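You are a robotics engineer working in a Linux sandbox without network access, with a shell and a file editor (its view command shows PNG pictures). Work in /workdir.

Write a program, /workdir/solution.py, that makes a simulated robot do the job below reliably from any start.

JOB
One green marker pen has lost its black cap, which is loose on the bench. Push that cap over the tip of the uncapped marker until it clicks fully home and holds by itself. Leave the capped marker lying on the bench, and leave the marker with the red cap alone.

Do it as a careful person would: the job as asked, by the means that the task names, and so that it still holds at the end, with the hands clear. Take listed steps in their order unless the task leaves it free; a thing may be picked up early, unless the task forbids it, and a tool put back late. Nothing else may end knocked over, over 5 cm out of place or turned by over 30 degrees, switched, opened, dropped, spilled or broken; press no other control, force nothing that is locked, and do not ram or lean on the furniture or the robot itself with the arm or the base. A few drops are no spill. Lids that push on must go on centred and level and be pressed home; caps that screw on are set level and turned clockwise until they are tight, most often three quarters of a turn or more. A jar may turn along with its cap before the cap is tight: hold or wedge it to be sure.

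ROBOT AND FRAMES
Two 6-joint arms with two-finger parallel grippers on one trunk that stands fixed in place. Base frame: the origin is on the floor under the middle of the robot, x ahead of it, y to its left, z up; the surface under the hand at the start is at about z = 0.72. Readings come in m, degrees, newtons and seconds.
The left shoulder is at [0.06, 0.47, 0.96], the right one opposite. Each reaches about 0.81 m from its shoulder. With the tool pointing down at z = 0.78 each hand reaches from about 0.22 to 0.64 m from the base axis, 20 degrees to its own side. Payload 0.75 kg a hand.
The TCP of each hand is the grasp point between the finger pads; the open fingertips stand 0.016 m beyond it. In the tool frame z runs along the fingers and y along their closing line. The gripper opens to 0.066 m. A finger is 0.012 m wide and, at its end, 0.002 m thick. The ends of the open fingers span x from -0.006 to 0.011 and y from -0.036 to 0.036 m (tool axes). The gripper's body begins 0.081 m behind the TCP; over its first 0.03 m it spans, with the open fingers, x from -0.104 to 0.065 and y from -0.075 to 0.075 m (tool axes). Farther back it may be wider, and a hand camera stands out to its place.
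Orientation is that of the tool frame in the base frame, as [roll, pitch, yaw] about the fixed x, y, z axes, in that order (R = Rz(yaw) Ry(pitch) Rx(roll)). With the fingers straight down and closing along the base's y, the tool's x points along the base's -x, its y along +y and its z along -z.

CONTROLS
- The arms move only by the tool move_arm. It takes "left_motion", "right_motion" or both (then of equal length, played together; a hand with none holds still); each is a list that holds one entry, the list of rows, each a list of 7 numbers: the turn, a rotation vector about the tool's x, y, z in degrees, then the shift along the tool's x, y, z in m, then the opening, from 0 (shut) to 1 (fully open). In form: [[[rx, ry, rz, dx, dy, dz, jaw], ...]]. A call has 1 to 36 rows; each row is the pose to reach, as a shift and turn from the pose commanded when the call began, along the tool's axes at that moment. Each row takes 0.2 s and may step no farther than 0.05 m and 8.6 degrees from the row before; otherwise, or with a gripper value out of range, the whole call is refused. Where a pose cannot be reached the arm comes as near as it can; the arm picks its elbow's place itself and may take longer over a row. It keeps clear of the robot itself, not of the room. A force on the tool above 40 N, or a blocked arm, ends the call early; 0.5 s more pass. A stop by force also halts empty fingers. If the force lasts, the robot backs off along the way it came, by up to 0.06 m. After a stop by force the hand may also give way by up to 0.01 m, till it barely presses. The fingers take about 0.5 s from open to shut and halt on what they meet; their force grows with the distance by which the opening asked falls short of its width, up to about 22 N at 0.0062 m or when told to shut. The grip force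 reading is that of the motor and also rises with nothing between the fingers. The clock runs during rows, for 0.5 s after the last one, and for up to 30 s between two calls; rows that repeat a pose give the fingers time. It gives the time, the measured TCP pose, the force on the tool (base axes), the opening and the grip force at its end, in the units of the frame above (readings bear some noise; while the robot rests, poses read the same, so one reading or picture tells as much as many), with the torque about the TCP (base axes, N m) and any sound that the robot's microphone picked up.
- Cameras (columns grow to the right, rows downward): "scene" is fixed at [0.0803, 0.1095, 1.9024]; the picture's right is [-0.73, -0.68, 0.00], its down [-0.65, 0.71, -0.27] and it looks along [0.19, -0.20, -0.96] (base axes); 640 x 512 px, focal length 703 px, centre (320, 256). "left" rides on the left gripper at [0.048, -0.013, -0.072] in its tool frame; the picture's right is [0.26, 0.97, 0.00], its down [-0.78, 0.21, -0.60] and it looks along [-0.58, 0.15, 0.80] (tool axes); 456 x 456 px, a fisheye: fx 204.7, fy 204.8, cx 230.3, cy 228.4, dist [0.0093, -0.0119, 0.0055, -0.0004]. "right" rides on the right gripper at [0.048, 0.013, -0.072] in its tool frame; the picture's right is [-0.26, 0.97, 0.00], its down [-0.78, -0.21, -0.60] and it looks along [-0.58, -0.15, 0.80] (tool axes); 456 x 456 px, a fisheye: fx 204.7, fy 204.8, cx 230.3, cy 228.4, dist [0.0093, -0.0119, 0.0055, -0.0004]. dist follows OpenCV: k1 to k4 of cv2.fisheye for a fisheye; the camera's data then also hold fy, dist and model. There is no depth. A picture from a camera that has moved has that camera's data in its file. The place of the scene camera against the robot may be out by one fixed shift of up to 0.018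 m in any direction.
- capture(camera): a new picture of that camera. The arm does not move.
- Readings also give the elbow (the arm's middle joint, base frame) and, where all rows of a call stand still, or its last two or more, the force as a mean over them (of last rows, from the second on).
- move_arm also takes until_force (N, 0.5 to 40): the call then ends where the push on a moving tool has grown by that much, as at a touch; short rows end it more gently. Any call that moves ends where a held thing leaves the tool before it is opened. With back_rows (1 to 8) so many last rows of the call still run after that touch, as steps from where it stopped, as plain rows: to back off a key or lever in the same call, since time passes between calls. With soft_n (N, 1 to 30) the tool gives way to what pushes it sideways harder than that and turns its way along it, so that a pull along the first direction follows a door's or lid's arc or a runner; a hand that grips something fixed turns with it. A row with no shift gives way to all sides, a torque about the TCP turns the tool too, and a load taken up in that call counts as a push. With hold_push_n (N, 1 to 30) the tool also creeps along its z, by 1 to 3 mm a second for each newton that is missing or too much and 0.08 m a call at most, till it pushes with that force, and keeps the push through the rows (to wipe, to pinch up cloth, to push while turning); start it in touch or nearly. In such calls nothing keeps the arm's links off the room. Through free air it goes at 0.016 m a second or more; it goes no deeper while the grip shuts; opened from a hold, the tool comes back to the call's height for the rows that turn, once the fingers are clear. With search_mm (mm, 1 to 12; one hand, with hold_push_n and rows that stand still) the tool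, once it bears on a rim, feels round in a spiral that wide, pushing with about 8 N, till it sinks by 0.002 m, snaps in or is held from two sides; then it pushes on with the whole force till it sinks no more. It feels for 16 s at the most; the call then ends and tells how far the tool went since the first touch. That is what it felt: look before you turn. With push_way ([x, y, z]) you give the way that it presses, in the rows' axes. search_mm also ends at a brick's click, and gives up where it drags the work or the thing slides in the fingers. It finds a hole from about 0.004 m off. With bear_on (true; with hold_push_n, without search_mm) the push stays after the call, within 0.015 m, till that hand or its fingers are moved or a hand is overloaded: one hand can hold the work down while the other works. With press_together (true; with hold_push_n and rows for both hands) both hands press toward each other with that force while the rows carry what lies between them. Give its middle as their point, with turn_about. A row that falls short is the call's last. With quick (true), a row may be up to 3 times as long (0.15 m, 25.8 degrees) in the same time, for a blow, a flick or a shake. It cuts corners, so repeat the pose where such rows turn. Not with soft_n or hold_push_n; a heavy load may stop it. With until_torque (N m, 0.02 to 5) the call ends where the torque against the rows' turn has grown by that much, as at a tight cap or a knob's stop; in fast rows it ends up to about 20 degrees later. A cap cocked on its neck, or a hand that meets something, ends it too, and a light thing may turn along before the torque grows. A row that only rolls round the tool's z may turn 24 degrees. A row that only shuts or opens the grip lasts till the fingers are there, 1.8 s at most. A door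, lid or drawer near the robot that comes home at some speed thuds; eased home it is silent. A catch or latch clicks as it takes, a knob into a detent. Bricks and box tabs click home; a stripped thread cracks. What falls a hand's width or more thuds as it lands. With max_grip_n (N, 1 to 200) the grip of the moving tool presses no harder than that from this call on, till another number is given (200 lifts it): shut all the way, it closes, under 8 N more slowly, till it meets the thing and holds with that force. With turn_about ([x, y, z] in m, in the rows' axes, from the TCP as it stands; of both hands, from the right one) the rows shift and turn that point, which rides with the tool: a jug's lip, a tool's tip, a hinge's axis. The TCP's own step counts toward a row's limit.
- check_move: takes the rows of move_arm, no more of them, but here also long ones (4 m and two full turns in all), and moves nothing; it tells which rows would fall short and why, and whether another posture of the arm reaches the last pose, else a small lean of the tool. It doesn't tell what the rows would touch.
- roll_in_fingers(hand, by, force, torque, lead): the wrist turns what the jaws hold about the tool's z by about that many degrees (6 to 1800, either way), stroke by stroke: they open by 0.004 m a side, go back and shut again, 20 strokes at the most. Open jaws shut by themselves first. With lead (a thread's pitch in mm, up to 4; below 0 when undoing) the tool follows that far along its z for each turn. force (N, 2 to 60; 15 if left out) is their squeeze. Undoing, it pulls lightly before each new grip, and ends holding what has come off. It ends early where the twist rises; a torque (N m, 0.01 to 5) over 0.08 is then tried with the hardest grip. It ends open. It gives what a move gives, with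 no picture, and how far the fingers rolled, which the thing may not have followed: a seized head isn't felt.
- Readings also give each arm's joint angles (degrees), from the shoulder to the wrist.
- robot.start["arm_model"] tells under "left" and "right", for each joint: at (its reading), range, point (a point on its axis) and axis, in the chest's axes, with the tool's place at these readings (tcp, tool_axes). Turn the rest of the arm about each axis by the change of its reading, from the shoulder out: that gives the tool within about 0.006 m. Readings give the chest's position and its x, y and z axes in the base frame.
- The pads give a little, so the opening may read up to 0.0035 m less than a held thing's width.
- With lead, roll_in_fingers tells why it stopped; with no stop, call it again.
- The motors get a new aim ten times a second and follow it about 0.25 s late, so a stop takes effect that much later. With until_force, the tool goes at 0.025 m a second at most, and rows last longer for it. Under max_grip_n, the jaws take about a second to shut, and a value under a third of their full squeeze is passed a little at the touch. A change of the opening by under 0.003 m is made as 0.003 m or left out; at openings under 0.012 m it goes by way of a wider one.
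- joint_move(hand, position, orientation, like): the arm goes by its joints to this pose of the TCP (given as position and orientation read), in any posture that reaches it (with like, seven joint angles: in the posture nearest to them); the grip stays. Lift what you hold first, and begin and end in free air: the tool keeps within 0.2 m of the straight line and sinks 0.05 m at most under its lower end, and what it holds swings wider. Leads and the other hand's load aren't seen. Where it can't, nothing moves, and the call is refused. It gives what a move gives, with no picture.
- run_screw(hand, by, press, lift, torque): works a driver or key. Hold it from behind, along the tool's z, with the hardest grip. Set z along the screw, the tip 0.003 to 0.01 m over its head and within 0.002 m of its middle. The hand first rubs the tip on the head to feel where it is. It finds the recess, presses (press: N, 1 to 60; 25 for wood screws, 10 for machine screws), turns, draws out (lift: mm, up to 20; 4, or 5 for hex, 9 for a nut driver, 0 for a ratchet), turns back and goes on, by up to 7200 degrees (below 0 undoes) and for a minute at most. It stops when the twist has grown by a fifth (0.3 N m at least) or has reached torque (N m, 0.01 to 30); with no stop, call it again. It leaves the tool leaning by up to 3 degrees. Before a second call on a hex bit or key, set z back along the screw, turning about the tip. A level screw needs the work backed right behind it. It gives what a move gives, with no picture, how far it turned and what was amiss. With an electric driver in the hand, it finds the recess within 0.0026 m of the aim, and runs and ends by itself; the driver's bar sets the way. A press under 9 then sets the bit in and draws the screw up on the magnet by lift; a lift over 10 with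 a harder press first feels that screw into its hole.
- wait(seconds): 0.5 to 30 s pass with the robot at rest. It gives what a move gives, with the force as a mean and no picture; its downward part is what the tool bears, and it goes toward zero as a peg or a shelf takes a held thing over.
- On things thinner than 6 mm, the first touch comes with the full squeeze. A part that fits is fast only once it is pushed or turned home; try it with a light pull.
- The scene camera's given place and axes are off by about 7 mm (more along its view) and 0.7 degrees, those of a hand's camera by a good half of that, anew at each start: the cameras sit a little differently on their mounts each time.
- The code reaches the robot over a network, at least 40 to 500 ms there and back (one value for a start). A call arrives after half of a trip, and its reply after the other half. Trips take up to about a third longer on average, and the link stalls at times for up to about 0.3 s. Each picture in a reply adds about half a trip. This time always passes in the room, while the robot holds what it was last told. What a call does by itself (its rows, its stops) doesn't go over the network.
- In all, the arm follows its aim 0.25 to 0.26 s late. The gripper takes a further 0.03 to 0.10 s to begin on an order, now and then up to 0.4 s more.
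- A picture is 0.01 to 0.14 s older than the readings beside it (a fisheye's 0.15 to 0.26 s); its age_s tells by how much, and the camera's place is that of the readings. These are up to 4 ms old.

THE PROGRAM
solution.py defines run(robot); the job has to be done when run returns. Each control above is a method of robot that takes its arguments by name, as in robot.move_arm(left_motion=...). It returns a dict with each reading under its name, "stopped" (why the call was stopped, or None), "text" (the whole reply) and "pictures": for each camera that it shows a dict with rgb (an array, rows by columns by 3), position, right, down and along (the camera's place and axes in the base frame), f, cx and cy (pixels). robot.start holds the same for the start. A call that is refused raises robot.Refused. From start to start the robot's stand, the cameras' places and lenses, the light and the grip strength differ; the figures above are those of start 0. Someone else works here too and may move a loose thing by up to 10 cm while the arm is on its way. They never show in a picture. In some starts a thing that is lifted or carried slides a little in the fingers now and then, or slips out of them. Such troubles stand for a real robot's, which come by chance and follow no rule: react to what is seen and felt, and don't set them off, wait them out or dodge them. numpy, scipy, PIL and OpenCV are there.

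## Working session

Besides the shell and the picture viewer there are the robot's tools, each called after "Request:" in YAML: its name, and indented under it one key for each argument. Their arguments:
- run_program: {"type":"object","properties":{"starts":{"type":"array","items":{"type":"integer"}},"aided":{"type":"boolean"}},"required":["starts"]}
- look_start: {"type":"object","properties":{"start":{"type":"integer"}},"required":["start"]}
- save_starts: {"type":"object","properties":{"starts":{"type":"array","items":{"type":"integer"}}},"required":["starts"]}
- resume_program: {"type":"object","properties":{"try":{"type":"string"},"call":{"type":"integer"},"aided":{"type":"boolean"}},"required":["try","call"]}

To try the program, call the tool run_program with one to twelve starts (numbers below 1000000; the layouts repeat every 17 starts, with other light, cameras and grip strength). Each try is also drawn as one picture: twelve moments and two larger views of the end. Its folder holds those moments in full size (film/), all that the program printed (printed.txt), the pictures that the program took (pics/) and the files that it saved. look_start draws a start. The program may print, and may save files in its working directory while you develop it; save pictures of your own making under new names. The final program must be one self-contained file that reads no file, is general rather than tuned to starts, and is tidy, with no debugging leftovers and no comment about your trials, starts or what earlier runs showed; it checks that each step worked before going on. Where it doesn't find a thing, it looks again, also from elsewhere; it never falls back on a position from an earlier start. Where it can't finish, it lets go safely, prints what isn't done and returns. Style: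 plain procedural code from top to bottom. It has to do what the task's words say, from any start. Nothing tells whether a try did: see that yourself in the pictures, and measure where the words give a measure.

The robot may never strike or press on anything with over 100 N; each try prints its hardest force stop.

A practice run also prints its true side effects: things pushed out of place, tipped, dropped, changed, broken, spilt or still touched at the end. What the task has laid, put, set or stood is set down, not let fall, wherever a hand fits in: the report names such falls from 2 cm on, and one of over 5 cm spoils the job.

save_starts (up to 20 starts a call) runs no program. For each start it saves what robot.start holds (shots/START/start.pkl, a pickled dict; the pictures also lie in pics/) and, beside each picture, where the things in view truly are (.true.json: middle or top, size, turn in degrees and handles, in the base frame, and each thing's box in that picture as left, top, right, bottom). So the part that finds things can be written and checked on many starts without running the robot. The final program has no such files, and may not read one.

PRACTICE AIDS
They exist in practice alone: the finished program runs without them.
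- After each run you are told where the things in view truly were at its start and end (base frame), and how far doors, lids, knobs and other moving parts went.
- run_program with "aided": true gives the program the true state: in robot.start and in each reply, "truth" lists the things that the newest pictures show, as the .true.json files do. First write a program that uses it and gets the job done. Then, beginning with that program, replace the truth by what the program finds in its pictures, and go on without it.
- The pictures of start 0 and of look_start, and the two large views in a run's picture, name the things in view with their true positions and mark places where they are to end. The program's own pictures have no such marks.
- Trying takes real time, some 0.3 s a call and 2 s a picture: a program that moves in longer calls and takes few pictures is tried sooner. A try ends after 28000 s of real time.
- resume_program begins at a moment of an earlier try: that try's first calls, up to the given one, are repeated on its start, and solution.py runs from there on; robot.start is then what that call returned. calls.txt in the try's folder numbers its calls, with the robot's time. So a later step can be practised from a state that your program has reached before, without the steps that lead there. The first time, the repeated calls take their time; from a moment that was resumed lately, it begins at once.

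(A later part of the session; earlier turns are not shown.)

Request:
run_program:
  starts: [0,3,6,1,2,4,5,7,8,9,10,11]
  aided: true

```text
start 0: the program ran to its end; ended at 199 s after 126 calls; force stops 1, the hardest at 55 N; side effects: none; picture: runs/020_start0/film.png
truly, at the start (base frame, m): black-ink marker pen middle [0.359, 0.061, 0.73], turned -53.0 degrees; marker cap middle [0.35, -0.18, 0.744], turned -90.0 degrees; red-ink marker pen middle [0.535, -0.352, 0.73], turned 168.0 degrees; contents card middle [0.56, -0.25, 0.72], turned -104.0 degrees; marker cap middle [0.587, -0.363, 0.731], turned 168.0 degrees; ink pad middle [0.525, -0.11, 0.726], turned -90.0 degrees; rubber stamp middle [0.515, 0.0, 0.759], turned -82.0 degrees; contents card middle [0.505, 0.13, 0.72], turned -86.0 degrees; ink pad lid middle [0.597, -0.11, 0.732], turned to 170.0 degrees (shut 0.0, open 175.0); polythene sleeve middle [0.56, -0.5, 0.72], its own corners [[0.461, -0.435, 0.72], [0.469, -0.575, 0.72], [0.659, -0.565, 0.72], [0.651, -0.425, 0.72]], 100% lying open; postal scale tare button middle [0.696, -0.178, 0.739], slid to -0.0 (shut 0.0, open 0.002); second bench drawer middle [0.416, -0.37, 0.589], slid to 0.0 (shut 0.0, open 0.32); label roll middle [0.63, 0.2, 0.771], turned -90.0 degrees; first bench drawer middle [0.416, 0.067, 0.589], slid to 0.0 (shut 0.0, open 0.32); print button middle [0.738, 0.075, 0.808], slid to -0.0 (shut 0.0, open 0.003); printer switch middle [0.74, 0.168, 0.809], turned to -10.0 degrees (shut -10.0, open 10.0)
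truly, at the end (base frame, m): black-ink marker pen middle [0.352, 0.042, 0.73], turned -16.0 degrees; marker cap middle [0.36, 0.095, 0.731], turned -9.0 degrees; contents card middle [0.505, 0.13, 0.72], turned -86.0 degrees; red-ink marker pen middle [0.535, -0.352, 0.73], turned 168.0 degrees; contents card middle [0.56, -0.25, 0.72], turned -104.0 degrees; ink pad middle [0.525, -0.11, 0.726], turned -90.0 degrees; label roll middle [0.63, 0.2, 0.771], turned -90.0 degrees; marker cap middle [0.587, -0.363, 0.731], turned 168.0 degrees; rubber stamp middle [0.515, 0.0, 0.759], turned -82.0 degrees; ink pad lid middle [0.597, -0.11, 0.732], turned to 170.0 degrees (shut 0.0, open 175.0); second bench drawer middle [0.416, -0.37, 0.589], slid to 0.0 (shut 0.0, open 0.32); first bench drawer middle [0.416, 0.067, 0.589], slid to 0.0 (shut 0.0, open 0.32); polythene sleeve middle [0.56, -0.5, 0.72], its own corners [[0.461, -0.435, 0.72], [0.469, -0.575, 0.72], [0.659, -0.565, 0.72], [0.651, -0.425, 0.72]], 100% lying open; postal scale tare button middle [0.696, -0.178, 0.739], slid to -0.0 (shut 0.0, open 0.002); printer switch middle [0.74, 0.168, 0.809], turned to -10.0 degrees (shut -10.0, open 10.0)
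truly, parts that move: ink pad lid turns from 0 (shut) to 175 (open) degrees: 170 at the start, 170 to 170 on the way, 170 at the end; postal scale tare button slides from 0 (shut) to 2 (open) mm: -0 at the start, -0 to -0 on the way, -0 at the end; second bench drawer slides from 0 (shut) to 320 (open) mm: 0 at the start, 0 to 0 on the way, 0 at the end; first bench drawer slides from 0 (shut) to 320 (open) mm: 0 at the start, 0 to 0 on the way, 0 at the end; print button slides from 0 (shut) to 3 (open) mm: -0 at the start, -0 to -0 on the way, -0 at the end; printer switch turns from -10 (shut) to 10 (open) degrees: -10 at the start, -10 to -10 on the way, -10 at the end
INJECTED mput ['0.36', '-0.03', '80', '-110']
Trouble: stopped in row 1 (left hand): the force on the tool passed its limit at 55 N (the readings are from after the stop); the commanded pose is now the measured one.
Trouble: the left arm cannot reach far enough.
The cap is on and the marker lies on the bench.

start 3: the program ran to its end; ended at 194 s after 124 calls; force stops 0; side effects: none; picture: runs/020_start3/film.png
truly, at the start (base frame, m): black-ink marker pen middle [0.359, 0.061, 0.73], turned -53.0 degrees; marker cap middle [0.35, -0.18, 0.744], turned -90.0 degrees; rubber stamp middle [0.515, 0.0, 0.759], turned -82.0 degrees; contents card middle [0.505, 0.13, 0.72], turned -86.0 degrees; ink pad middle [0.525, -0.11, 0.726], turned -90.0 degrees; contents card middle [0.56, -0.25, 0.72], turned -104.0 degrees; red-ink marker pen middle [0.535, -0.352, 0.73], turned 168.0 degrees; ink pad lid middle [0.597, -0.11, 0.732], turned to 170.0 degrees (shut 0.0, open 175.0); label roll middle [0.63, 0.2, 0.771], turned -90.0 degrees; marker cap middle [0.587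, -0.363, 0.731], turned 168.0 degrees; print button middle [0.738, 0.075, 0.808], slid to -0.0 (shut 0.0, open 0.003); first bench drawer middle [0.416, 0.067, 0.589], slid to 0.0 (shut 0.0, open 0.32); printer switch middle [0.74, 0.168, 0.809], turned to -10.0 degrees (shut -10.0, open 10.0); polythene sleeve middle [0.56, -0.5, 0.72], its own corners [[0.461, -0.435, 0.72], [0.469, -0.575, 0.72], [0.658, -0.565, 0.72], [0.651, -0.425, 0.72]], 100% lying open; label printer middle [0.819, 0.12, 0.762], turned -90.0 degrees
truly, at the end (base frame, m): black-ink marker pen middle [0.402, 0.078, 0.73], turned -15.0 degrees; marker cap middle [0.411, 0.13, 0.731], turned -10.0 degrees; contents card middle [0.505, 0.13, 0.72], turned -86.0 degrees; red-ink marker pen middle [0.535, -0.352, 0.73], turned 168.0 degrees; contents card middle [0.56, -0.25, 0.72], turned -104.0 degrees; ink pad middle [0.525, -0.11, 0.726], turned -90.0 degrees; label roll middle [0.63, 0.2, 0.771], turned -90.0 degrees; marker cap middle [0.587, -0.363, 0.731], turned 168.0 degrees; rubber stamp middle [0.515, 0.0, 0.759], turned -82.0 degrees; ink pad lid middle [0.597, -0.11, 0.732], turned to 170.0 degrees (shut 0.0, open 175.0); first bench drawer middle [0.416, 0.067, 0.589], slid to 0.0 (shut 0.0, open 0.32); polythene sleeve middle [0.56, -0.5, 0.72], its own corners [[0.461, -0.435, 0.72], [0.469, -0.575, 0.72], [0.658, -0.565, 0.72], [0.651, -0.425, 0.72]], 100% lying open; printer switch middle [0.74, 0.168, 0.809], turned to -10.0 degrees (shut -10.0, open 10.0)
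truly, parts that move: ink pad lid turns from 0 (shut) to 175 (open) degrees: 170 at the start, 170 to 170 on the way, 170 at the end; print button slides from 0 (shut) to 3 (open) mm: -0 at the start, -0 to -0 on the way, -0 at the end; first bench drawer slides from 0 (shut) to 320 (open) mm: 0 at the start, 0 to 0 on the way, 0 at the end; printer switch turns from -10 (shut) to 10 (open) degrees: -10 at the start, -10 to -10 on the way, -10 at the end; postal scale tare button slides from 0 (shut) to 2 (open) mm: -0 at the start, -0 to -0 on the way, -0 at the end; label printer lid turns from 0 (shut) to 100 (open) degrees: -0 at the start, -0 to -0 on the way, -0 at the end
INJECTED mput ['0.42', '0.02', '80', '-110']
Trouble: the left arm cannot reach far enough.
The cap is on and the marker lies on the bench.

start 6: the program crashed; ended at 5 s after 4 calls; force stops 0; side effects: none; picture: runs/020_start6/film.png
truly, at the start (base frame, m): black-ink marker pen middle [0.359, 0.061, 0.73], turned -53.0 degrees; contents card middle [0.505, 0.13, 0.72], turned -86.0 degrees; rubber stamp middle [0.515, 0.0, 0.759], turned -82.0 degrees; marker cap middle [0.35, -0.18, 0.744], turned -90.0 degrees; label roll middle [0.63, 0.2, 0.771], turned -90.0 degrees; red-ink marker pen middle [0.535, -0.352, 0.73], turned 168.0 degrees; ink pad middle [0.525, -0.11, 0.726], turned -90.0 degrees; contents card middle [0.56, -0.25, 0.72], turned -104.0 degrees; first bench drawer middle [0.416, 0.067, 0.589], slid to 0.0 (shut 0.0, open 0.32); print button middle [0.738, 0.075, 0.808], slid to -0.0 (shut 0.0, open 0.003); ink pad lid middle [0.597, -0.11, 0.732], turned to 170.0 degrees (shut 0.0, open 175.0); marker cap middle [0.587, -0.363, 0.731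], turned 168.0 degrees; printer switch middle [0.74, 0.168, 0.809], turned to -10.0 degrees (shut -10.0, open 10.0); postal scale tare button middle [0.696, -0.178, 0.739], slid to -0.0 (shut 0.0, open 0.002); polythene sleeve middle [0.56, -0.5, 0.72], its own corners [[0.461, -0.435, 0.72], [0.469, -0.575, 0.72], [0.659, -0.565, 0.72], [0.651, -0.425, 0.72]], 100% lying open; label printer middle [0.818, 0.12, 0.762], turned -90.0 degrees
truly, at the end (base frame, m): black-ink marker pen middle [0.359, 0.061, 0.73], turned -53.0 degrees; marker cap middle [0.35, -0.18, 0.744], turned -90.0 degrees; contents card middle [0.505, 0.13, 0.72], turned -86.0 degrees; red-ink marker pen middle [0.535, -0.352, 0.73], turned 168.0 degrees; contents card middle [0.56, -0.25, 0.72], turned -104.0 degrees; ink pad middle [0.525, -0.11, 0.726], turned -90.0 degrees; marker cap middle [0.587, -0.363, 0.731], turned 168.0 degrees; label roll middle [0.63, 0.2, 0.771], turned -90.0 degrees; rubber stamp middle [0.515, 0.0, 0.759], turned -82.0 degrees; second bench drawer middle [0.416, -0.37, 0.589], slid to 0.0 (shut 0.0, open 0.32); ink pad lid middle [0.597, -0.11, 0.732], turned to 170.0 degrees (shut 0.0, open 175.0); first bench drawer middle [0.416, 0.067, 0.589], slid to 0.0 (shut 0.0, open 0.32); polythene sleeve middle [0.56, -0.5, 0.72], its own corners [[0.461, -0.435, 0.72], [0.469, -0.575, 0.72], [0.659, -0.565, 0.72], [0.651, -0.425, 0.72]], 100% lying open; postal scale tare button middle [0.696, -0.178, 0.739], slid to -0.0 (shut 0.0, open 0.002); printer switch middle [0.74, 0.168, 0.809], turned to -10.0 degrees (shut -10.0, open 10.0); print button middle [0.738, 0.075, 0.808], slid to -0.0 (shut 0.0, open 0.003)
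truly, parts that move: first bench drawer slides from 0 (shut) to 320 (open) mm: 0 at the start, 0 to 0 on the way, 0 at the end; print button slides from 0 (shut) to 3 (open) mm: -0 at the start, -0 to -0 on the way, -0 at the end; ink pad lid turns from 0 (shut) to 175 (open) degrees: 170 at the start, 170 to 170 on the way, 170 at the end; printer switch turns from -10 (shut) to 10 (open) degrees: -10 at the start, -10 to -10 on the way, -10 at the end; postal scale tare button slides from 0 (shut) to 2 (open) mm: -0 at the start, -0 to -0 on the way, -0 at the end; second bench drawer slides from 0 (shut) to 320 (open) mm: 0 at the start, 0 to 0 on the way, 0 at the end
Traceback (most recent call last):
  File "solution.py", line 987, in run
    try: _run(_R[0])
         ~~~~^^^^^^^
  File "solution.py", line 925, in run
    cap_marker(rig)
    ~~~~~~~~~~^^^^^
  File "solution.py", line 1032, in cap_marker
    _DONE.add(1); x,y,h,ang=map(float,v)
                  ^^^^^^^^^
ValueError: not enough values to unpack (expected 4, got 3)

start 1: the program crashed; ended at 6 s after 4 calls; force stops 0; side effects: none; picture: runs/020_start1/film.png
truly, at the start (base frame, m): black-ink marker pen middle [0.359, 0.161, 0.73], turned -53.0 degrees; marker cap middle [0.35, -0.08, 0.744], turned -90.0 degrees; rubber stamp middle [0.515, 0.1, 0.759], turned -82.0 degrees; contents card middle [0.505, 0.23, 0.72], turned -86.0 degrees; ink pad middle [0.525, -0.01, 0.726], turned -90.0 degrees; contents card middle [0.56, -0.15, 0.72], turned -104.0 degrees; red-ink marker pen middle [0.535, -0.252, 0.73], turned 168.0 degrees; ink pad lid middle [0.597, -0.01, 0.732], turned to 170.0 degrees (shut 0.0, open 175.0); marker cap middle [0.587, -0.263,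 0.731], turned 168.0 degrees; label roll middle [0.63, 0.3, 0.771], turned -90.0 degrees; first bench drawer middle [0.416, 0.167, 0.589], slid to 0.0 (shut 0.0, open 0.32); print button middle [0.738, 0.175, 0.808], slid to -0.0 (shut 0.0, open 0.003); second bench drawer middle [0.416, -0.27, 0.589], slid to 0.0 (shut 0.0, open 0.32); printer switch middle [0.74, 0.268, 0.809], turned to -10.0 degrees (shut -10.0, open 10.0); polythene sleeve middle [0.56, -0.4, 0.72], its own corners [[0.461, -0.335, 0.72], [0.469, -0.475, 0.72], [0.658, -0.465, 0.72], [0.651, -0.325, 0.72]], 100% lying open
truly, at the end (base frame, m): black-ink marker pen middle [0.359, 0.161, 0.73], turned -53.0 degrees; marker cap middle [0.35, -0.08, 0.744], turned -90.0 degrees; contents card middle [0.505, 0.23, 0.72], turned -86.0 degrees; red-ink marker pen middle [0.535, -0.252, 0.73], turned 168.0 degrees; rubber stamp middle [0.515, 0.1, 0.759], turned -82.0 degrees; contents card middle [0.56, -0.15, 0.72], turned -104.0 degrees; marker cap middle [0.587, -0.263, 0.731], turned 168.0 degrees; second bench drawer middle [0.416, -0.27, 0.589], slid to 0.0 (shut 0.0, open 0.32); first bench drawer middle [0.416, 0.167, 0.589], slid to 0.0 (shut 0.0, open 0.32); label roll middle [0.63, 0.3, 0.771], turned -90.0 degrees; polythene sleeve middle [0.56, -0.4, 0.72], its own corners [[0.461, -0.335, 0.72], [0.469, -0.475, 0.72], [0.658, -0.465, 0.72], [0.651, -0.325, 0.72]], 100% lying open; ink pad middle [0.525, -0.01, 0.726], turned -90.0 degrees; ink pad lid middle [0.597, -0.01, 0.732], turned to 170.0 degrees (shut 0.0, open 175.0); sponge middle [0.51, -0.56, 0.736]; printer switch middle [0.74, 0.268, 0.809], turned to -10.0 degrees (shut -10.0, open 10.0); print button middle [0.738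, 0.175, 0.808], slid to -0.0 (shut 0.0, open 0.003)
truly, parts that move: ink pad lid turns from 0 (shut) to 175 (open) degrees: 170 at the start, 170 to 170 on the way, 170 at the end; first bench drawer slides from 0 (shut) to 320 (open) mm: 0 at the start, 0 to 0 on the way, 0 at the end; print button slides from 0 (shut) to 3 (open) mm: -0 at the start, -0 to -0 on the way, -0 at the end; second bench drawer slides from 0 (shut) to 320 (open) mm: 0 at the start, 0 to 0 on the way, 0 at the end; printer switch turns from -10 (shut) to 10 (open) degrees: -10 at the start, -10 to -10 on the way, -10 at the end
Traceback (most recent call last):
  File "solution.py", line 987, in run
    try: _run(_R[0])
         ~~~~^^^^^^^
  File "solution.py", line 925, in run
    cap_marker(rig)
    ~~~~~~~~~~^^^^^
  File "solution.py", line 1032, in cap_marker
    _DONE.add(1); x,y,h,ang=map(float,v)
                  ^^^^^^^^^
ValueError: not enough values to unpack (expected 4, got 3)

start 2: the program ran to its end; ended at 188 s after 116 calls; force stops 0; side effects: none; picture: runs/020_start2/film.png
truly, at the start (base frame, m): black-ink marker pen middle [0.359, 0.111, 0.73], turned -53.0 degrees; marker cap middle [0.35, -0.13, 0.744], turned -90.0 degrees; ink pad middle [0.525, -0.06, 0.726], turned -90.0 degrees; contents card middle [0.56, -0.2, 0.72], turned -104.0 degrees; red-ink marker pen middle [0.535, -0.302, 0.73], turned 168.0 degrees; ink pad lid middle [0.597, -0.06, 0.732], turned to 170.0 degrees (shut 0.0, open 175.0); rubber stamp middle [0.515, 0.05, 0.759], turned -82.0 degrees; marker cap middle [0.587, -0.313, 0.731], turned 168.0 degrees; contents card middle [0.505, 0.18, 0.72], turned -86.0 degrees; postal scale tare button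 middle [0.696, -0.128, 0.739], slid to -0.0 (shut 0.0, open 0.002); second bench drawer middle [0.416, -0.32, 0.589], slid to 0.0 (shut 0.0, open 0.32); polythene sleeve middle [0.56, -0.45, 0.72], its own corners [[0.461, -0.385, 0.72], [0.469, -0.525, 0.72], [0.658, -0.515, 0.72], [0.651, -0.375, 0.72]], 100% lying open; label roll middle [0.63, 0.25, 0.771], turned -90.0 degrees; first bench drawer middle [0.416, 0.117, 0.589], slid to 0.0 (shut 0.0, open 0.32)
truly, at the end (base frame, m): black-ink marker pen middle [0.359, 0.111, 0.73], turned -10.0 degrees; marker cap middle [0.367, 0.164, 0.73], turned -8.0 degrees; contents card middle [0.505, 0.18, 0.72], turned -86.0 degrees; red-ink marker pen middle [0.535, -0.302, 0.73], turned 168.0 degrees; contents card middle [0.56, -0.2, 0.72], turned -104.0 degrees; rubber stamp middle [0.515, 0.05, 0.759], turned -82.0 degrees; ink pad middle [0.525, -0.06, 0.726], turned -90.0 degrees; marker cap middle [0.587, -0.313, 0.731], turned 168.0 degrees; label roll middle [0.63, 0.25, 0.771], turned -90.0 degrees; second bench drawer middle [0.416, -0.32, 0.589], slid to 0.0 (shut 0.0, open 0.32); first bench drawer middle [0.416, 0.117, 0.589], slid to 0.0 (shut 0.0, open 0.32); polythene sleeve middle [0.56, -0.45, 0.72], its own corners [[0.461, -0.385, 0.72], [0.469, -0.525, 0.72], [0.658, -0.515, 0.72], [0.651, -0.375, 0.72]], 100% lying open; ink pad lid middle [0.597, -0.06, 0.732], turned to 170.0 degrees (shut 0.0, open 175.0); postal scale tare button middle [0.696, -0.128, 0.739], slid to -0.0 (shut 0.0, open 0.002); print button middle [0.738, 0.125, 0.808], slid to -0.0 (shut 0.0, open 0.003); sponge middle [0.51, -0.61, 0.736]
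truly, parts that move: ink pad lid turns from 0 (shut) to 175 (open) degrees: 170 at the start, 170 to 170 on the way, 170 at the end; postal scale tare button slides from 0 (shut) to 2 (open) mm: -0 at the start, -0 to -0 on the way, -0 at the end; second bench drawer slides from 0 (shut) to 320 (open) mm: 0 at the start, 0 to 0 on the way, 0 at the end; first bench drawer slides from 0 (shut) to 320 (open) mm: 0 at the start, 0 to 0 on the way, 0 at the end; printer switch turns from -10 (shut) to 10 (open) degrees: -10 at the start, -10 to -10 on the way, -10 at the end; print button slides from 0 (shut) to 3 (open) mm: -0 at the start, -0 to -0 on the way, -0 at the end
INJECTED capline 0.0
Trouble: the cap slipped out.
The cap is on and the marker lies on the bench.

start 4: the program ran to its end; ended at 143 s after 89 calls; force stops 0; side effects: none; picture: runs/020_start4/film.png
truly, at the start (base frame, m): black-ink marker pen middle [0.359, 0.161, 0.73], turned -53.0 degrees; marker cap middle [0.35, -0.08, 0.744], turned -90.0 degrees; red-ink marker pen middle [0.535, -0.252, 0.73], turned 168.0 degrees; contents card middle [0.56, -0.15, 0.72], turned -104.0 degrees; ink pad middle [0.525, -0.01, 0.726], turned -90.0 degrees; rubber stamp middle [0.515, 0.1, 0.759], turned -82.0 degrees; marker cap middle [0.587, -0.263, 0.731], turned 168.0 degrees; contents card middle [0.505, 0.23, 0.72], turned -86.0 degrees; ink pad lid middle [0.597, -0.01, 0.732], turned to 170.0 degrees (shut 0.0, open 175.0); label roll middle [0.63, 0.3, 0.771], turned -90.0 degrees; polythene sleeve middle [0.56, -0.4, 0.72], its own corners [[0.461, -0.335, 0.72], [0.469, -0.475, 0.72], [0.658, -0.465, 0.72], [0.651, -0.325, 0.72]], 100% lying open; second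 bench drawer middle [0.416, -0.27, 0.589], slid to 0.0 (shut 0.0, open 0.32); print button middle [0.738, 0.175, 0.808], slid to -0.0 (shut 0.0, open 0.003); printer switch middle [0.74, 0.268, 0.809], turned to -10.0 degrees (shut -10.0, open 10.0); first bench drawer middle [0.416, 0.167, 0.589], slid to 0.0 (shut 0.0, open 0.32)
truly, at the end (base frame, m): black-ink marker pen middle [0.363, 0.156, 0.73], turned -60.0 degrees; marker cap middle [0.371, 0.208, 0.731], turned -8.0 degrees; contents card middle [0.505, 0.23, 0.72], turned -86.0 degrees; red-ink marker pen middle [0.535, -0.252, 0.73], turned 168.0 degrees; rubber stamp middle [0.515, 0.1, 0.759], turned -82.0 degrees; contents card middle [0.56, -0.15, 0.72], turned -104.0 degrees; marker cap middle [0.587, -0.263, 0.731], turned 168.0 degrees; second bench drawer middle [0.416, -0.27, 0.589], slid to 0.0 (shut 0.0, open 0.32); label roll middle [0.63, 0.3, 0.771], turned -90.0 degrees; first bench drawer middle [0.416, 0.167, 0.589], slid to 0.0 (shut 0.0, open 0.32); polythene sleeve middle [0.56, -0.4, 0.72], its own corners [[0.461, -0.335, 0.72], [0.469, -0.475, 0.72], [0.658, -0.465, 0.72], [0.651, -0.325, 0.72]], 100% lying open; ink pad middle [0.525, -0.01, 0.726], turned -90.0 degrees; ink pad lid middle [0.597, -0.01, 0.732], turned to 170.0 degrees (shut 0.0, open 175.0); sponge middle [0.51, -0.56, 0.736]; print button middle [0.738, 0.175, 0.808], slid to -0.0 (shut 0.0, open 0.003)
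truly, parts that move: ink pad lid turns from 0 (shut) to 175 (open) degrees: 170 at the start, 170 to 170 on the way, 170 at the end; second bench drawer slides from 0 (shut) to 320 (open) mm: 0 at the start, 0 to 0 on the way, 0 at the end; print button slides from 0 (shut) to 3 (open) mm: -0 at the start, -0 to -0 on the way, -0 at the end; printer switch turns from -10 (shut) to 10 (open) degrees: -10 at the start, -10 to -10 on the way, -10 at the end; first bench drawer slides from 0 (shut) to 320 (open) mm: 0 at the start, 0 to 0 on the way, 0 at the end; postal scale tare button slides from 0 (shut) to 2 (open) mm: -0 at the start, -0 to -0 on the way, -0 at the end
INJECTED far cap
INJECTED far marker
The cap is on and the marker lies on the bench.

start 5: the program ran to its end; ended at 212 s after 108 calls; force stops 0; side effects: none; picture: runs/020_start5/film.png
truly, at the start (base frame, m): black-ink marker pen middle [0.359, 0.111, 0.73], turned -53.0 degrees; marker cap middle [0.35, -0.13, 0.744], turned -90.0 degrees; ink pad middle [0.525, -0.06, 0.726], turned -90.0 degrees; rubber stamp middle [0.515, 0.05, 0.759], turned -82.0 degrees; contents card middle [0.56, -0.2, 0.72], turned -104.0 degrees; red-ink marker pen middle [0.535, -0.302, 0.73], turned 168.0 degrees; contents card middle [0.505, 0.18, 0.72], turned -86.0 degrees; ink pad lid middle [0.597, -0.06, 0.732], turned to 170.0 degrees (shut 0.0, open 175.0); marker cap middle [0.587, -0.313, 0.731], turned 168.0 degrees; label roll middle [0.63, 0.25, 0.771], turned -90.0 degrees; first bench drawer middle [0.416, 0.117, 0.589], slid to 0.0 (shut 0.0, open 0.32); second bench drawer middle [0.416, -0.32, 0.589], slid to 0.0 (shut 0.0, open 0.32); polythene sleeve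 middle [0.56, -0.45, 0.72], its own corners [[0.461, -0.385, 0.72], [0.469, -0.525, 0.72], [0.658, -0.515, 0.72], [0.651, -0.375, 0.72]], 100% lying open; print button middle [0.738, 0.125, 0.808], slid to -0.0 (shut 0.0, open 0.003)
truly, at the end (base frame, m): black-ink marker pen middle [0.363, 0.105, 0.73], turned 174.0 degrees; marker cap middle [0.37, 0.158, 0.73], turned -8.0 degrees; contents card middle [0.505, 0.18, 0.72], turned -86.0 degrees; red-ink marker pen middle [0.535, -0.302, 0.73], turned 168.0 degrees; contents card middle [0.56, -0.2, 0.72], turned -104.0 degrees; rubber stamp middle [0.515, 0.05, 0.759], turned -82.0 degrees; ink pad middle [0.525, -0.06, 0.726], turned -90.0 degrees; marker cap middle [0.587, -0.313, 0.731], turned 168.0 degrees; label roll middle [0.63, 0.25, 0.771], turned -90.0 degrees; second bench drawer middle [0.416, -0.32, 0.589], slid to 0.0 (shut 0.0, open 0.32); first bench drawer middle [0.416, 0.117, 0.589], slid to 0.0 (shut 0.0, open 0.32); polythene sleeve middle [0.56, -0.45, 0.72], its own corners [[0.461, -0.385, 0.72], [0.469, -0.525, 0.72], [0.658, -0.515, 0.72], [0.651, -0.375, 0.72]], 100% lying open; ink pad lid middle [0.597, -0.06, 0.732], turned to 170.0 degrees (shut 0.0, open 175.0); sponge middle [0.51, -0.61, 0.736]
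truly, parts that move: ink pad lid turns from 0 (shut) to 175 (open) degrees: 170 at the start, 170 to 170 on the way, 170 at the end; first bench drawer slides from 0 (shut) to 320 (open) mm: 0 at the start, 0 to 0 on the way, 0 at the end; second bench drawer slides from 0 (shut) to 320 (open) mm: 0 at the start, 0 to 0 on the way, 0 at the end; print button slides from 0 (shut) to 3 (open) mm: -0 at the start, -0 to -0 on the way, -0 at the end; printer switch turns from -10 (shut) to 10 (open) degrees: -10 at the start, -10 to -10 on the way, -10 at the end; postal scale tare button slides from 0 (shut) to 2 (open) mm: -0 at the start, -0 to -0 on the way, -0 at the end
INJECTED late cap
Trouble: the cap is no longer under the hand.
INJECTED late marker
Trouble: the marker is no longer under the hand.
The cap is on and the marker lies on the bench.

start 7: the program ran to its end; ended at 188 s after 98 calls; force stops 0; side effects: none; picture: runs/020_start7/film.png
truly, at the start (base frame, m): black-ink marker pen middle [0.359, 0.161, 0.73], turned -53.0 degrees; marker cap middle [0.35, -0.08, 0.744], turned -90.0 degrees; rubber stamp middle [0.515, 0.1, 0.759], turned -82.0 degrees; ink pad middle [0.525, -0.01, 0.726], turned -90.0 degrees; contents card middle [0.56, -0.15, 0.72], turned -104.0 degrees; red-ink marker pen middle [0.535, -0.252, 0.73], turned 168.0 degrees; contents card middle [0.505, 0.23, 0.72], turned -86.0 degrees; ink pad lid middle [0.597, -0.01, 0.732], turned to 170.0 degrees (shut 0.0, open 175.0); marker cap middle [0.587, -0.263, 0.731], turned 168.0 degrees; label roll middle [0.63, 0.3, 0.771], turned -90.0 degrees; postal scale tare button middle [0.696, -0.078, 0.739], slid to -0.0 (shut 0.0, open 0.002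); print button middle [0.738, 0.175, 0.808], slid to -0.0 (shut 0.0, open 0.003); polythene sleeve middle [0.56, -0.4, 0.72], its own corners [[0.461, -0.335, 0.72], [0.469, -0.475, 0.72], [0.658, -0.465, 0.72], [0.651, -0.325, 0.72]], 100% lying open; printer switch middle [0.74, 0.268, 0.809], turned to -10.0 degrees (shut -10.0, open 10.0)
truly, at the end (base frame, m): black-ink marker pen middle [0.362, 0.157, 0.73], turned -10.0 degrees; marker cap middle [0.37, 0.209, 0.73], turned -9.0 degrees; contents card middle [0.505, 0.23, 0.72], turned -86.0 degrees; red-ink marker pen middle [0.535, -0.252, 0.73], turned 168.0 degrees; rubber stamp middle [0.515, 0.1, 0.759], turned -82.0 degrees; contents card middle [0.56, -0.15, 0.72], turned -104.0 degrees; marker cap middle [0.587, -0.263, 0.731], turned 168.0 degrees; label roll middle [0.63, 0.3, 0.771], turned -90.0 degrees; polythene sleeve middle [0.56, -0.4, 0.72], its own corners [[0.461, -0.335, 0.72], [0.469, -0.475, 0.72], [0.658, -0.465, 0.72], [0.651, -0.325, 0.72]], 100% lying open; ink pad middle [0.525, -0.01, 0.726], turned -90.0 degrees; ink pad lid middle [0.597, -0.01, 0.732], turned to 170.0 degrees (shut 0.0, open 175.0); sponge middle [0.51, -0.56, 0.736]; printer switch middle [0.74, 0.268, 0.809], turned to -10.0 degrees (shut -10.0, open 10.0); print button middle [0.738, 0.175, 0.808], slid to -0.0 (shut 0.0, open 0.003); postal scale tare button middle [0.696, -0.078, 0.739], slid to -0.0 (shut 0.0, open 0.002)
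truly, parts that move: ink pad lid turns from 0 (shut) to 175 (open) degrees: 170 at the start, 170 to 170 on the way, 170 at the end; postal scale tare button slides from 0 (shut) to 2 (open) mm: -0 at the start, -0 to -0 on the way, -0 at the end; print button slides from 0 (shut) to 3 (open) mm: -0 at the start, -0 to -0 on the way, -0 at the end; printer switch turns from -10 (shut) to 10 (open) degrees: -10 at the start, -10 to -10 on the way, -10 at the end
INJECTED late cap
Trouble: the cap is no longer under the hand.
INJECTED late marker
Trouble: the marker is no longer under the hand.
The cap is on and the marker lies on the bench.

start 8: the program ran to its end; ended at 217 s after 116 calls; force stops 0; side effects: none; picture: runs/020_start8/film.png
truly, at the start (base frame, m): black-ink marker pen middle [0.359, 0.111, 0.73], turned -53.0 degrees; contents card middle [0.505, 0.18, 0.72], turned -86.0 degrees; rubber stamp middle [0.515, 0.05, 0.759], turned -82.0 degrees; marker cap middle [0.35, -0.13, 0.744], turned -90.0 degrees; label roll middle [0.63, 0.25, 0.771], turned -90.0 degrees; ink pad middle [0.525, -0.06, 0.726], turned -90.0 degrees; first bench drawer middle [0.416, 0.117, 0.589], slid to 0.0 (shut 0.0, open 0.32); ink pad lid middle [0.597, -0.06, 0.732], turned to 170.0 degrees (shut 0.0, open 175.0); print button middle [0.738, 0.125, 0.808], slid to -0.0 (shut 0.0, open 0.003); printer switch middle [0.74, 0.218, 0.809], turned to -10.0 degrees (shut -10.0, open 10.0); red-ink marker pen middle [0.535, -0.302, 0.73], turned 168.0 degrees; contents card middle [0.56, -0.2, 0.72], turned -104.0 degrees; marker cap middle [0.587, -0.313, 0.731], turned 168.0 degrees; label printer middle [0.819, 0.17, 0.762], turned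 -90.0 degrees
truly, at the end (base frame, m): black-ink marker pen middle [0.364, 0.105, 0.73], turned -14.0 degrees; marker cap middle [0.372, 0.157, 0.731], turned 76.0 degrees; contents card middle [0.505, 0.18, 0.72], turned -86.0 degrees; red-ink marker pen middle [0.535, -0.302, 0.73], turned 168.0 degrees; contents card middle [0.56, -0.2, 0.72], turned -104.0 degrees; rubber stamp middle [0.515, 0.05, 0.759], turned -82.0 degrees; ink pad middle [0.525, -0.06, 0.726], turned -90.0 degrees; marker cap middle [0.587, -0.313, 0.731], turned 168.0 degrees; label roll middle [0.63, 0.25, 0.771], turned -90.0 degrees; second bench drawer middle [0.416, -0.32, 0.589], slid to 0.0 (shut 0.0, open 0.32); first bench drawer middle [0.416, 0.117, 0.589], slid to 0.0 (shut 0.0, open 0.32); polythene sleeve middle [0.56, -0.45, 0.72], its own corners [[0.461, -0.385, 0.72], [0.469, -0.525, 0.72], [0.658, -0.515, 0.72], [0.651, -0.375, 0.72]], 100% lying open; ink pad lid middle [0.597, -0.06, 0.732], turned to 170.0 degrees (shut 0.0, open 175.0); sponge middle [0.51, -0.61, 0.736]
truly, parts that move: first bench drawer slides from 0 (shut) to 320 (open) mm: 0 at the start, 0 to 0 on the way, 0 at the end; ink pad lid turns from 0 (shut) to 175 (open) degrees: 170 at the start, 170 to 170 on the way, 170 at the end; print button slides from 0 (shut) to 3 (open) mm: -0 at the start, -0 to -0 on the way, -0 at the end; printer switch turns from -10 (shut) to 10 (open) degrees: -10 at the start, -10 to -10 on the way, -10 at the end; second bench drawer slides from 0 (shut) to 320 (open) mm: 0 at the start, 0 to 0 on the way, 0 at the end; postal scale tare button slides from 0 (shut) to 2 (open) mm: -0 at the start, -0 to -0 on the way, -0 at the end
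INJECTED capline 0.0
Trouble: the cap slipped out.
The cap is on and the marker lies on the bench.

start 9: the program ran to its end; ended at 193 s after 123 calls; force stops 0; side effects: none; picture: runs/020_start9/film.png
truly, at the start (base frame, m): black-ink marker pen middle [0.359, 0.061, 0.73], turned -53.0 degrees; contents card middle [0.505, 0.13, 0.72], turned -86.0 degrees; rubber stamp middle [0.515, 0.0, 0.759], turned -82.0 degrees; marker cap middle [0.35, -0.18, 0.744], turned -90.0 degrees; red-ink marker pen middle [0.535, -0.352, 0.73], turned 168.0 degrees; label roll middle [0.63, 0.2, 0.771], turned -90.0 degrees; contents card middle [0.56, -0.25, 0.72], turned -104.0 degrees; marker cap middle [0.587, -0.363, 0.731], turned 168.0 degrees; ink pad middle [0.525, -0.11, 0.726], turned -90.0 degrees; ink pad lid middle [0.597, -0.11, 0.732], turned to 170.0 degrees (shut 0.0, open 175.0); first bench drawer middle [0.416, 0.067, 0.589], slid to 0.0 (shut 0.0, open 0.32); print button middle [0.738, 0.075, 0.808], slid to -0.0 (shut 0.0, open 0.003); printer switch middle [0.74, 0.168, 0.809], turned to -10.0 degrees (shut -10.0, open 10.0); postal scale tare button middle [0.696, -0.178, 0.739], slid to -0.0 (shut 0.0, open 0.002); polythene sleeve middle [0.56, -0.5, 0.72], its own corners [[0.461, -0.435, 0.72], [0.469, -0.575, 0.72], [0.659, -0.565, 0.72], [0.651, -0.425, 0.72]], 100% lying open; second bench drawer middle [0.416, -0.37, 0.589], slid to 0.0 (shut 0.0, open 0.32)
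truly, at the end (base frame, m): black-ink marker pen middle [0.363, 0.06, 0.731], turned -30.0 degrees; marker cap middle [0.371, 0.112, 0.731], turned 172.0 degrees; contents card middle [0.505, 0.13, 0.72], turned -86.0 degrees; red-ink marker pen middle [0.535, -0.352, 0.73], turned 168.0 degrees; contents card middle [0.56, -0.25, 0.72], turned -104.0 degrees; ink pad middle [0.525, -0.11, 0.726], turned -90.0 degrees; label roll middle [0.63, 0.2, 0.771], turned -90.0 degrees; marker cap middle [0.587, -0.363, 0.731], turned 168.0 degrees; rubber stamp middle [0.515, 0.0, 0.759], turned -82.0 degrees; ink pad lid middle [0.597, -0.11, 0.732], turned to 170.0 degrees (shut 0.0, open 175.0); second bench drawer middle [0.416, -0.37, 0.589], slid to 0.0 (shut 0.0, open 0.32); first bench drawer middle [0.416, 0.067, 0.589], slid to 0.0 (shut 0.0, open 0.32); polythene sleeve middle [0.56, -0.5, 0.72], its own corners [[0.461, -0.435, 0.72], [0.469, -0.575, 0.72], [0.659, -0.565, 0.72], [0.651, -0.425, 0.72]], 100% lying open
truly, parts that move: ink pad lid turns from 0 (shut) to 175 (open) degrees: 170 at the start, 170 to 170 on the way, 170 at the end; first bench drawer slides from 0 (shut) to 320 (open) mm: 0 at the start, 0 to 0 on the way, 0 at the end; print button slides from 0 (shut) to 3 (open) mm: -0 at the start, -0 to -0 on the way, -0 at the end; printer switch turns from -10 (shut) to 10 (open) degrees: -10 at the start, -10 to -10 on the way, -10 at the end; postal scale tare button slides from 0 (shut) to 2 (open) mm: -0 at the start, -0 to -0 on the way, -0 at the end; second bench drawer slides from 0 (shut) to 320 (open) mm: 0 at the start, 0 to 0 on the way, 0 at the end
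INJECTED cappark 0.0
Trouble: the cap slipped out.
Trouble: the cap is not between the fingers.
The cap is on and the marker lies on the bench.

start 10: the program ran to its end; ended at 174 s after 89 calls; force stops 0; side effects: marker/cap tipped; picture: runs/020_start10/film.png
truly, at the start (base frame, m): black-ink marker pen middle [0.359, 0.161, 0.73], turned -53.0 degrees; marker cap middle [0.35, -0.08, 0.744], turned -90.0 degrees; contents card middle [0.505, 0.23, 0.72], turned -86.0 degrees; rubber stamp middle [0.515, 0.1, 0.759], turned -82.0 degrees; label roll middle [0.63, 0.3, 0.771], turned -90.0 degrees; ink pad middle [0.525, -0.01, 0.726], turned -90.0 degrees; printer switch middle [0.74, 0.268, 0.809], turned to -10.0 degrees (shut -10.0, open 10.0); print button middle [0.738, 0.175, 0.808], slid to -0.0 (shut 0.0, open 0.003); contents card middle [0.56, -0.15, 0.72], turned -104.0 degrees; red-ink marker pen middle [0.535, -0.252, 0.73], turned 168.0 degrees; ink pad lid middle [0.597, -0.01, 0.732], turned to 170.0 degrees (shut 0.0, open 175.0); label printer middle [0.819, 0.22, 0.762], turned -90.0 degrees; marker cap middle [0.587, -0.263, 0.731], turned 168.0 degrees; label printer lid middle [0.852, 0.22, 0.83], turned to -0.0 degrees (shut 0.0, open 100.0)
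truly, at the end (base frame, m): black-ink marker pen middle [0.361, 0.162, 0.73], turned -98.0 degrees; contents card middle [0.505, 0.23, 0.72], turned -86.0 degrees; red-ink marker pen middle [0.535, -0.252, 0.73], turned 168.0 degrees; rubber stamp middle [0.515, 0.1, 0.759], turned -82.0 degrees; marker cap middle [0.361, 0.022, 0.73], turned -127.0 degrees; contents card middle [0.56, -0.15, 0.72], turned -104.0 degrees; marker cap middle [0.587, -0.263, 0.731], turned 168.0 degrees; label roll middle [0.63, 0.3, 0.771], turned -90.0 degrees; polythene sleeve middle [0.56, -0.4, 0.72], its own corners [[0.461, -0.335, 0.72], [0.469, -0.475, 0.72], [0.658, -0.465, 0.72], [0.651, -0.325, 0.72]], 100% lying open; ink pad middle [0.525, -0.01, 0.726], turned -90.0 degrees; ink pad lid middle [0.597, -0.01, 0.732], turned to 170.0 degrees (shut 0.0, open 175.0); sponge middle [0.51, -0.56, 0.736]
truly, parts that move: printer switch turns from -10 (shut) to 10 (open) degrees: -10 at the start, -10 to -10 on the way, -10 at the end; print button slides from 0 (shut) to 3 (open) mm: -0 at the start, -0 to -0 on the way, -0 at the end; ink pad lid turns from 0 (shut) to 175 (open) degrees: 170 at the start, 170 to 170 on the way, 170 at the end; label printer lid turns from 0 (shut) to 100 (open) degrees: -0 at the start, -0 to -0 on the way, -0 at the end; postal scale tare button slides from 0 (shut) to 2 (open) mm: -0 at the start, -0 to -0 on the way, -0 at the end
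INJECTED capnear 0.0
Trouble: the cap slipped out.
Trouble: the cap lies out of reach.
Trouble: the cap lies out of reach.
Trouble: the cap lies out of reach.
Trouble: the cap lies out of reach.
Trouble: the cap lies out of reach.
Trouble: the cap lies out of reach.
Trouble: the cap lies out of reach.
Trouble: the cap lies out of reach.
Trouble: the cap lies out of reach.
Not done: the cap is not on the marker.

start 11: the program ran to its end; ended at 150 s after 88 calls; force stops 0; side effects: none; picture: runs/020_start11/film.png
truly, at the start (base frame, m): black-ink marker pen middle [0.359, 0.111, 0.73], turned -53.0 degrees; marker cap middle [0.35, -0.13, 0.744], turned -90.0 degrees; rubber stamp middle [0.515, 0.05, 0.759], turned -82.0 degrees; contents card middle [0.505, 0.18, 0.72], turned -86.0 degrees; label roll middle [0.63, 0.25, 0.771], turned -90.0 degrees; ink pad middle [0.525, -0.06, 0.726], turned -90.0 degrees; ink pad lid middle [0.597, -0.06, 0.732], turned to 170.0 degrees (shut 0.0, open 175.0); contents card middle [0.56, -0.2, 0.72], turned -104.0 degrees; red-ink marker pen middle [0.535, -0.302, 0.73], turned 168.0 degrees; print button middle [0.738, 0.125, 0.808], slid to -0.0 (shut 0.0, open 0.003); first bench drawer middle [0.416, 0.117, 0.589], slid to 0.0 (shut 0.0, open 0.32); printer switch middle [0.74, 0.218, 0.809], turned to -10.0 degrees (shut -10.0, open 10.0); marker cap middle [0.587, -0.313, 0.731], turned 168.0 degrees; label printer middle [0.819, 0.17, 0.762], turned -90.0 degrees
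truly, at the end (base frame, m): black-ink marker pen middle [0.358, 0.106, 0.73], turned -11.0 degrees; marker cap middle [0.366, 0.158, 0.73], turned -9.0 degrees; contents card middle [0.505, 0.18, 0.72], turned -86.0 degrees; red-ink marker pen middle [0.535, -0.302, 0.73], turned 168.0 degrees; contents card middle [0.56, -0.2, 0.72], turned -104.0 degrees; rubber stamp middle [0.515, 0.05, 0.759], turned -82.0 degrees; marker cap middle [0.587, -0.313, 0.731], turned 168.0 degrees; ink pad middle [0.525, -0.06, 0.726], turned -90.0 degrees; label roll middle [0.63, 0.25, 0.771], turned -90.0 degrees; first bench drawer middle [0.416, 0.117, 0.589], slid to 0.0 (shut 0.0, open 0.32); polythene sleeve middle [0.56, -0.45, 0.72], its own corners [[0.461, -0.385, 0.72], [0.469, -0.525, 0.72], [0.658, -0.515, 0.72], [0.651, -0.375, 0.72]], 100% lying open; ink pad lid middle [0.597, -0.06, 0.732], turned to 170.0 degrees (shut 0.0, open 175.0); postal scale tare button middle [0.696, -0.128, 0.739], slid to -0.0 (shut 0.0, open 0.002); print button middle [0.738, 0.125, 0.808], slid to -0.0 (shut 0.0, open 0.003); sponge middle [0.51, -0.61, 0.736]
truly, parts that move: ink pad lid turns from 0 (shut) to 175 (open) degrees: 170 at the start, 170 to 170 on the way, 170 at the end; print button slides from 0 (shut) to 3 (open) mm: -0 at the start, -0 to -0 on the way, -0 at the end; first bench drawer slides from 0 (shut) to 320 (open) mm: 0 at the start, 0 to 0 on the way, 0 at the end; printer switch turns from -10 (shut) to 10 (open) degrees: -10 at the start, -10 to -10 on the way, -10 at the end; postal scale tare button slides from 0 (shut) to 2 (open) mm: -0 at the start, -0 to -0 on the way, -0 at the end
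INJECTED mon 0.0187
The cap is on and the marker lies on the bench.
```

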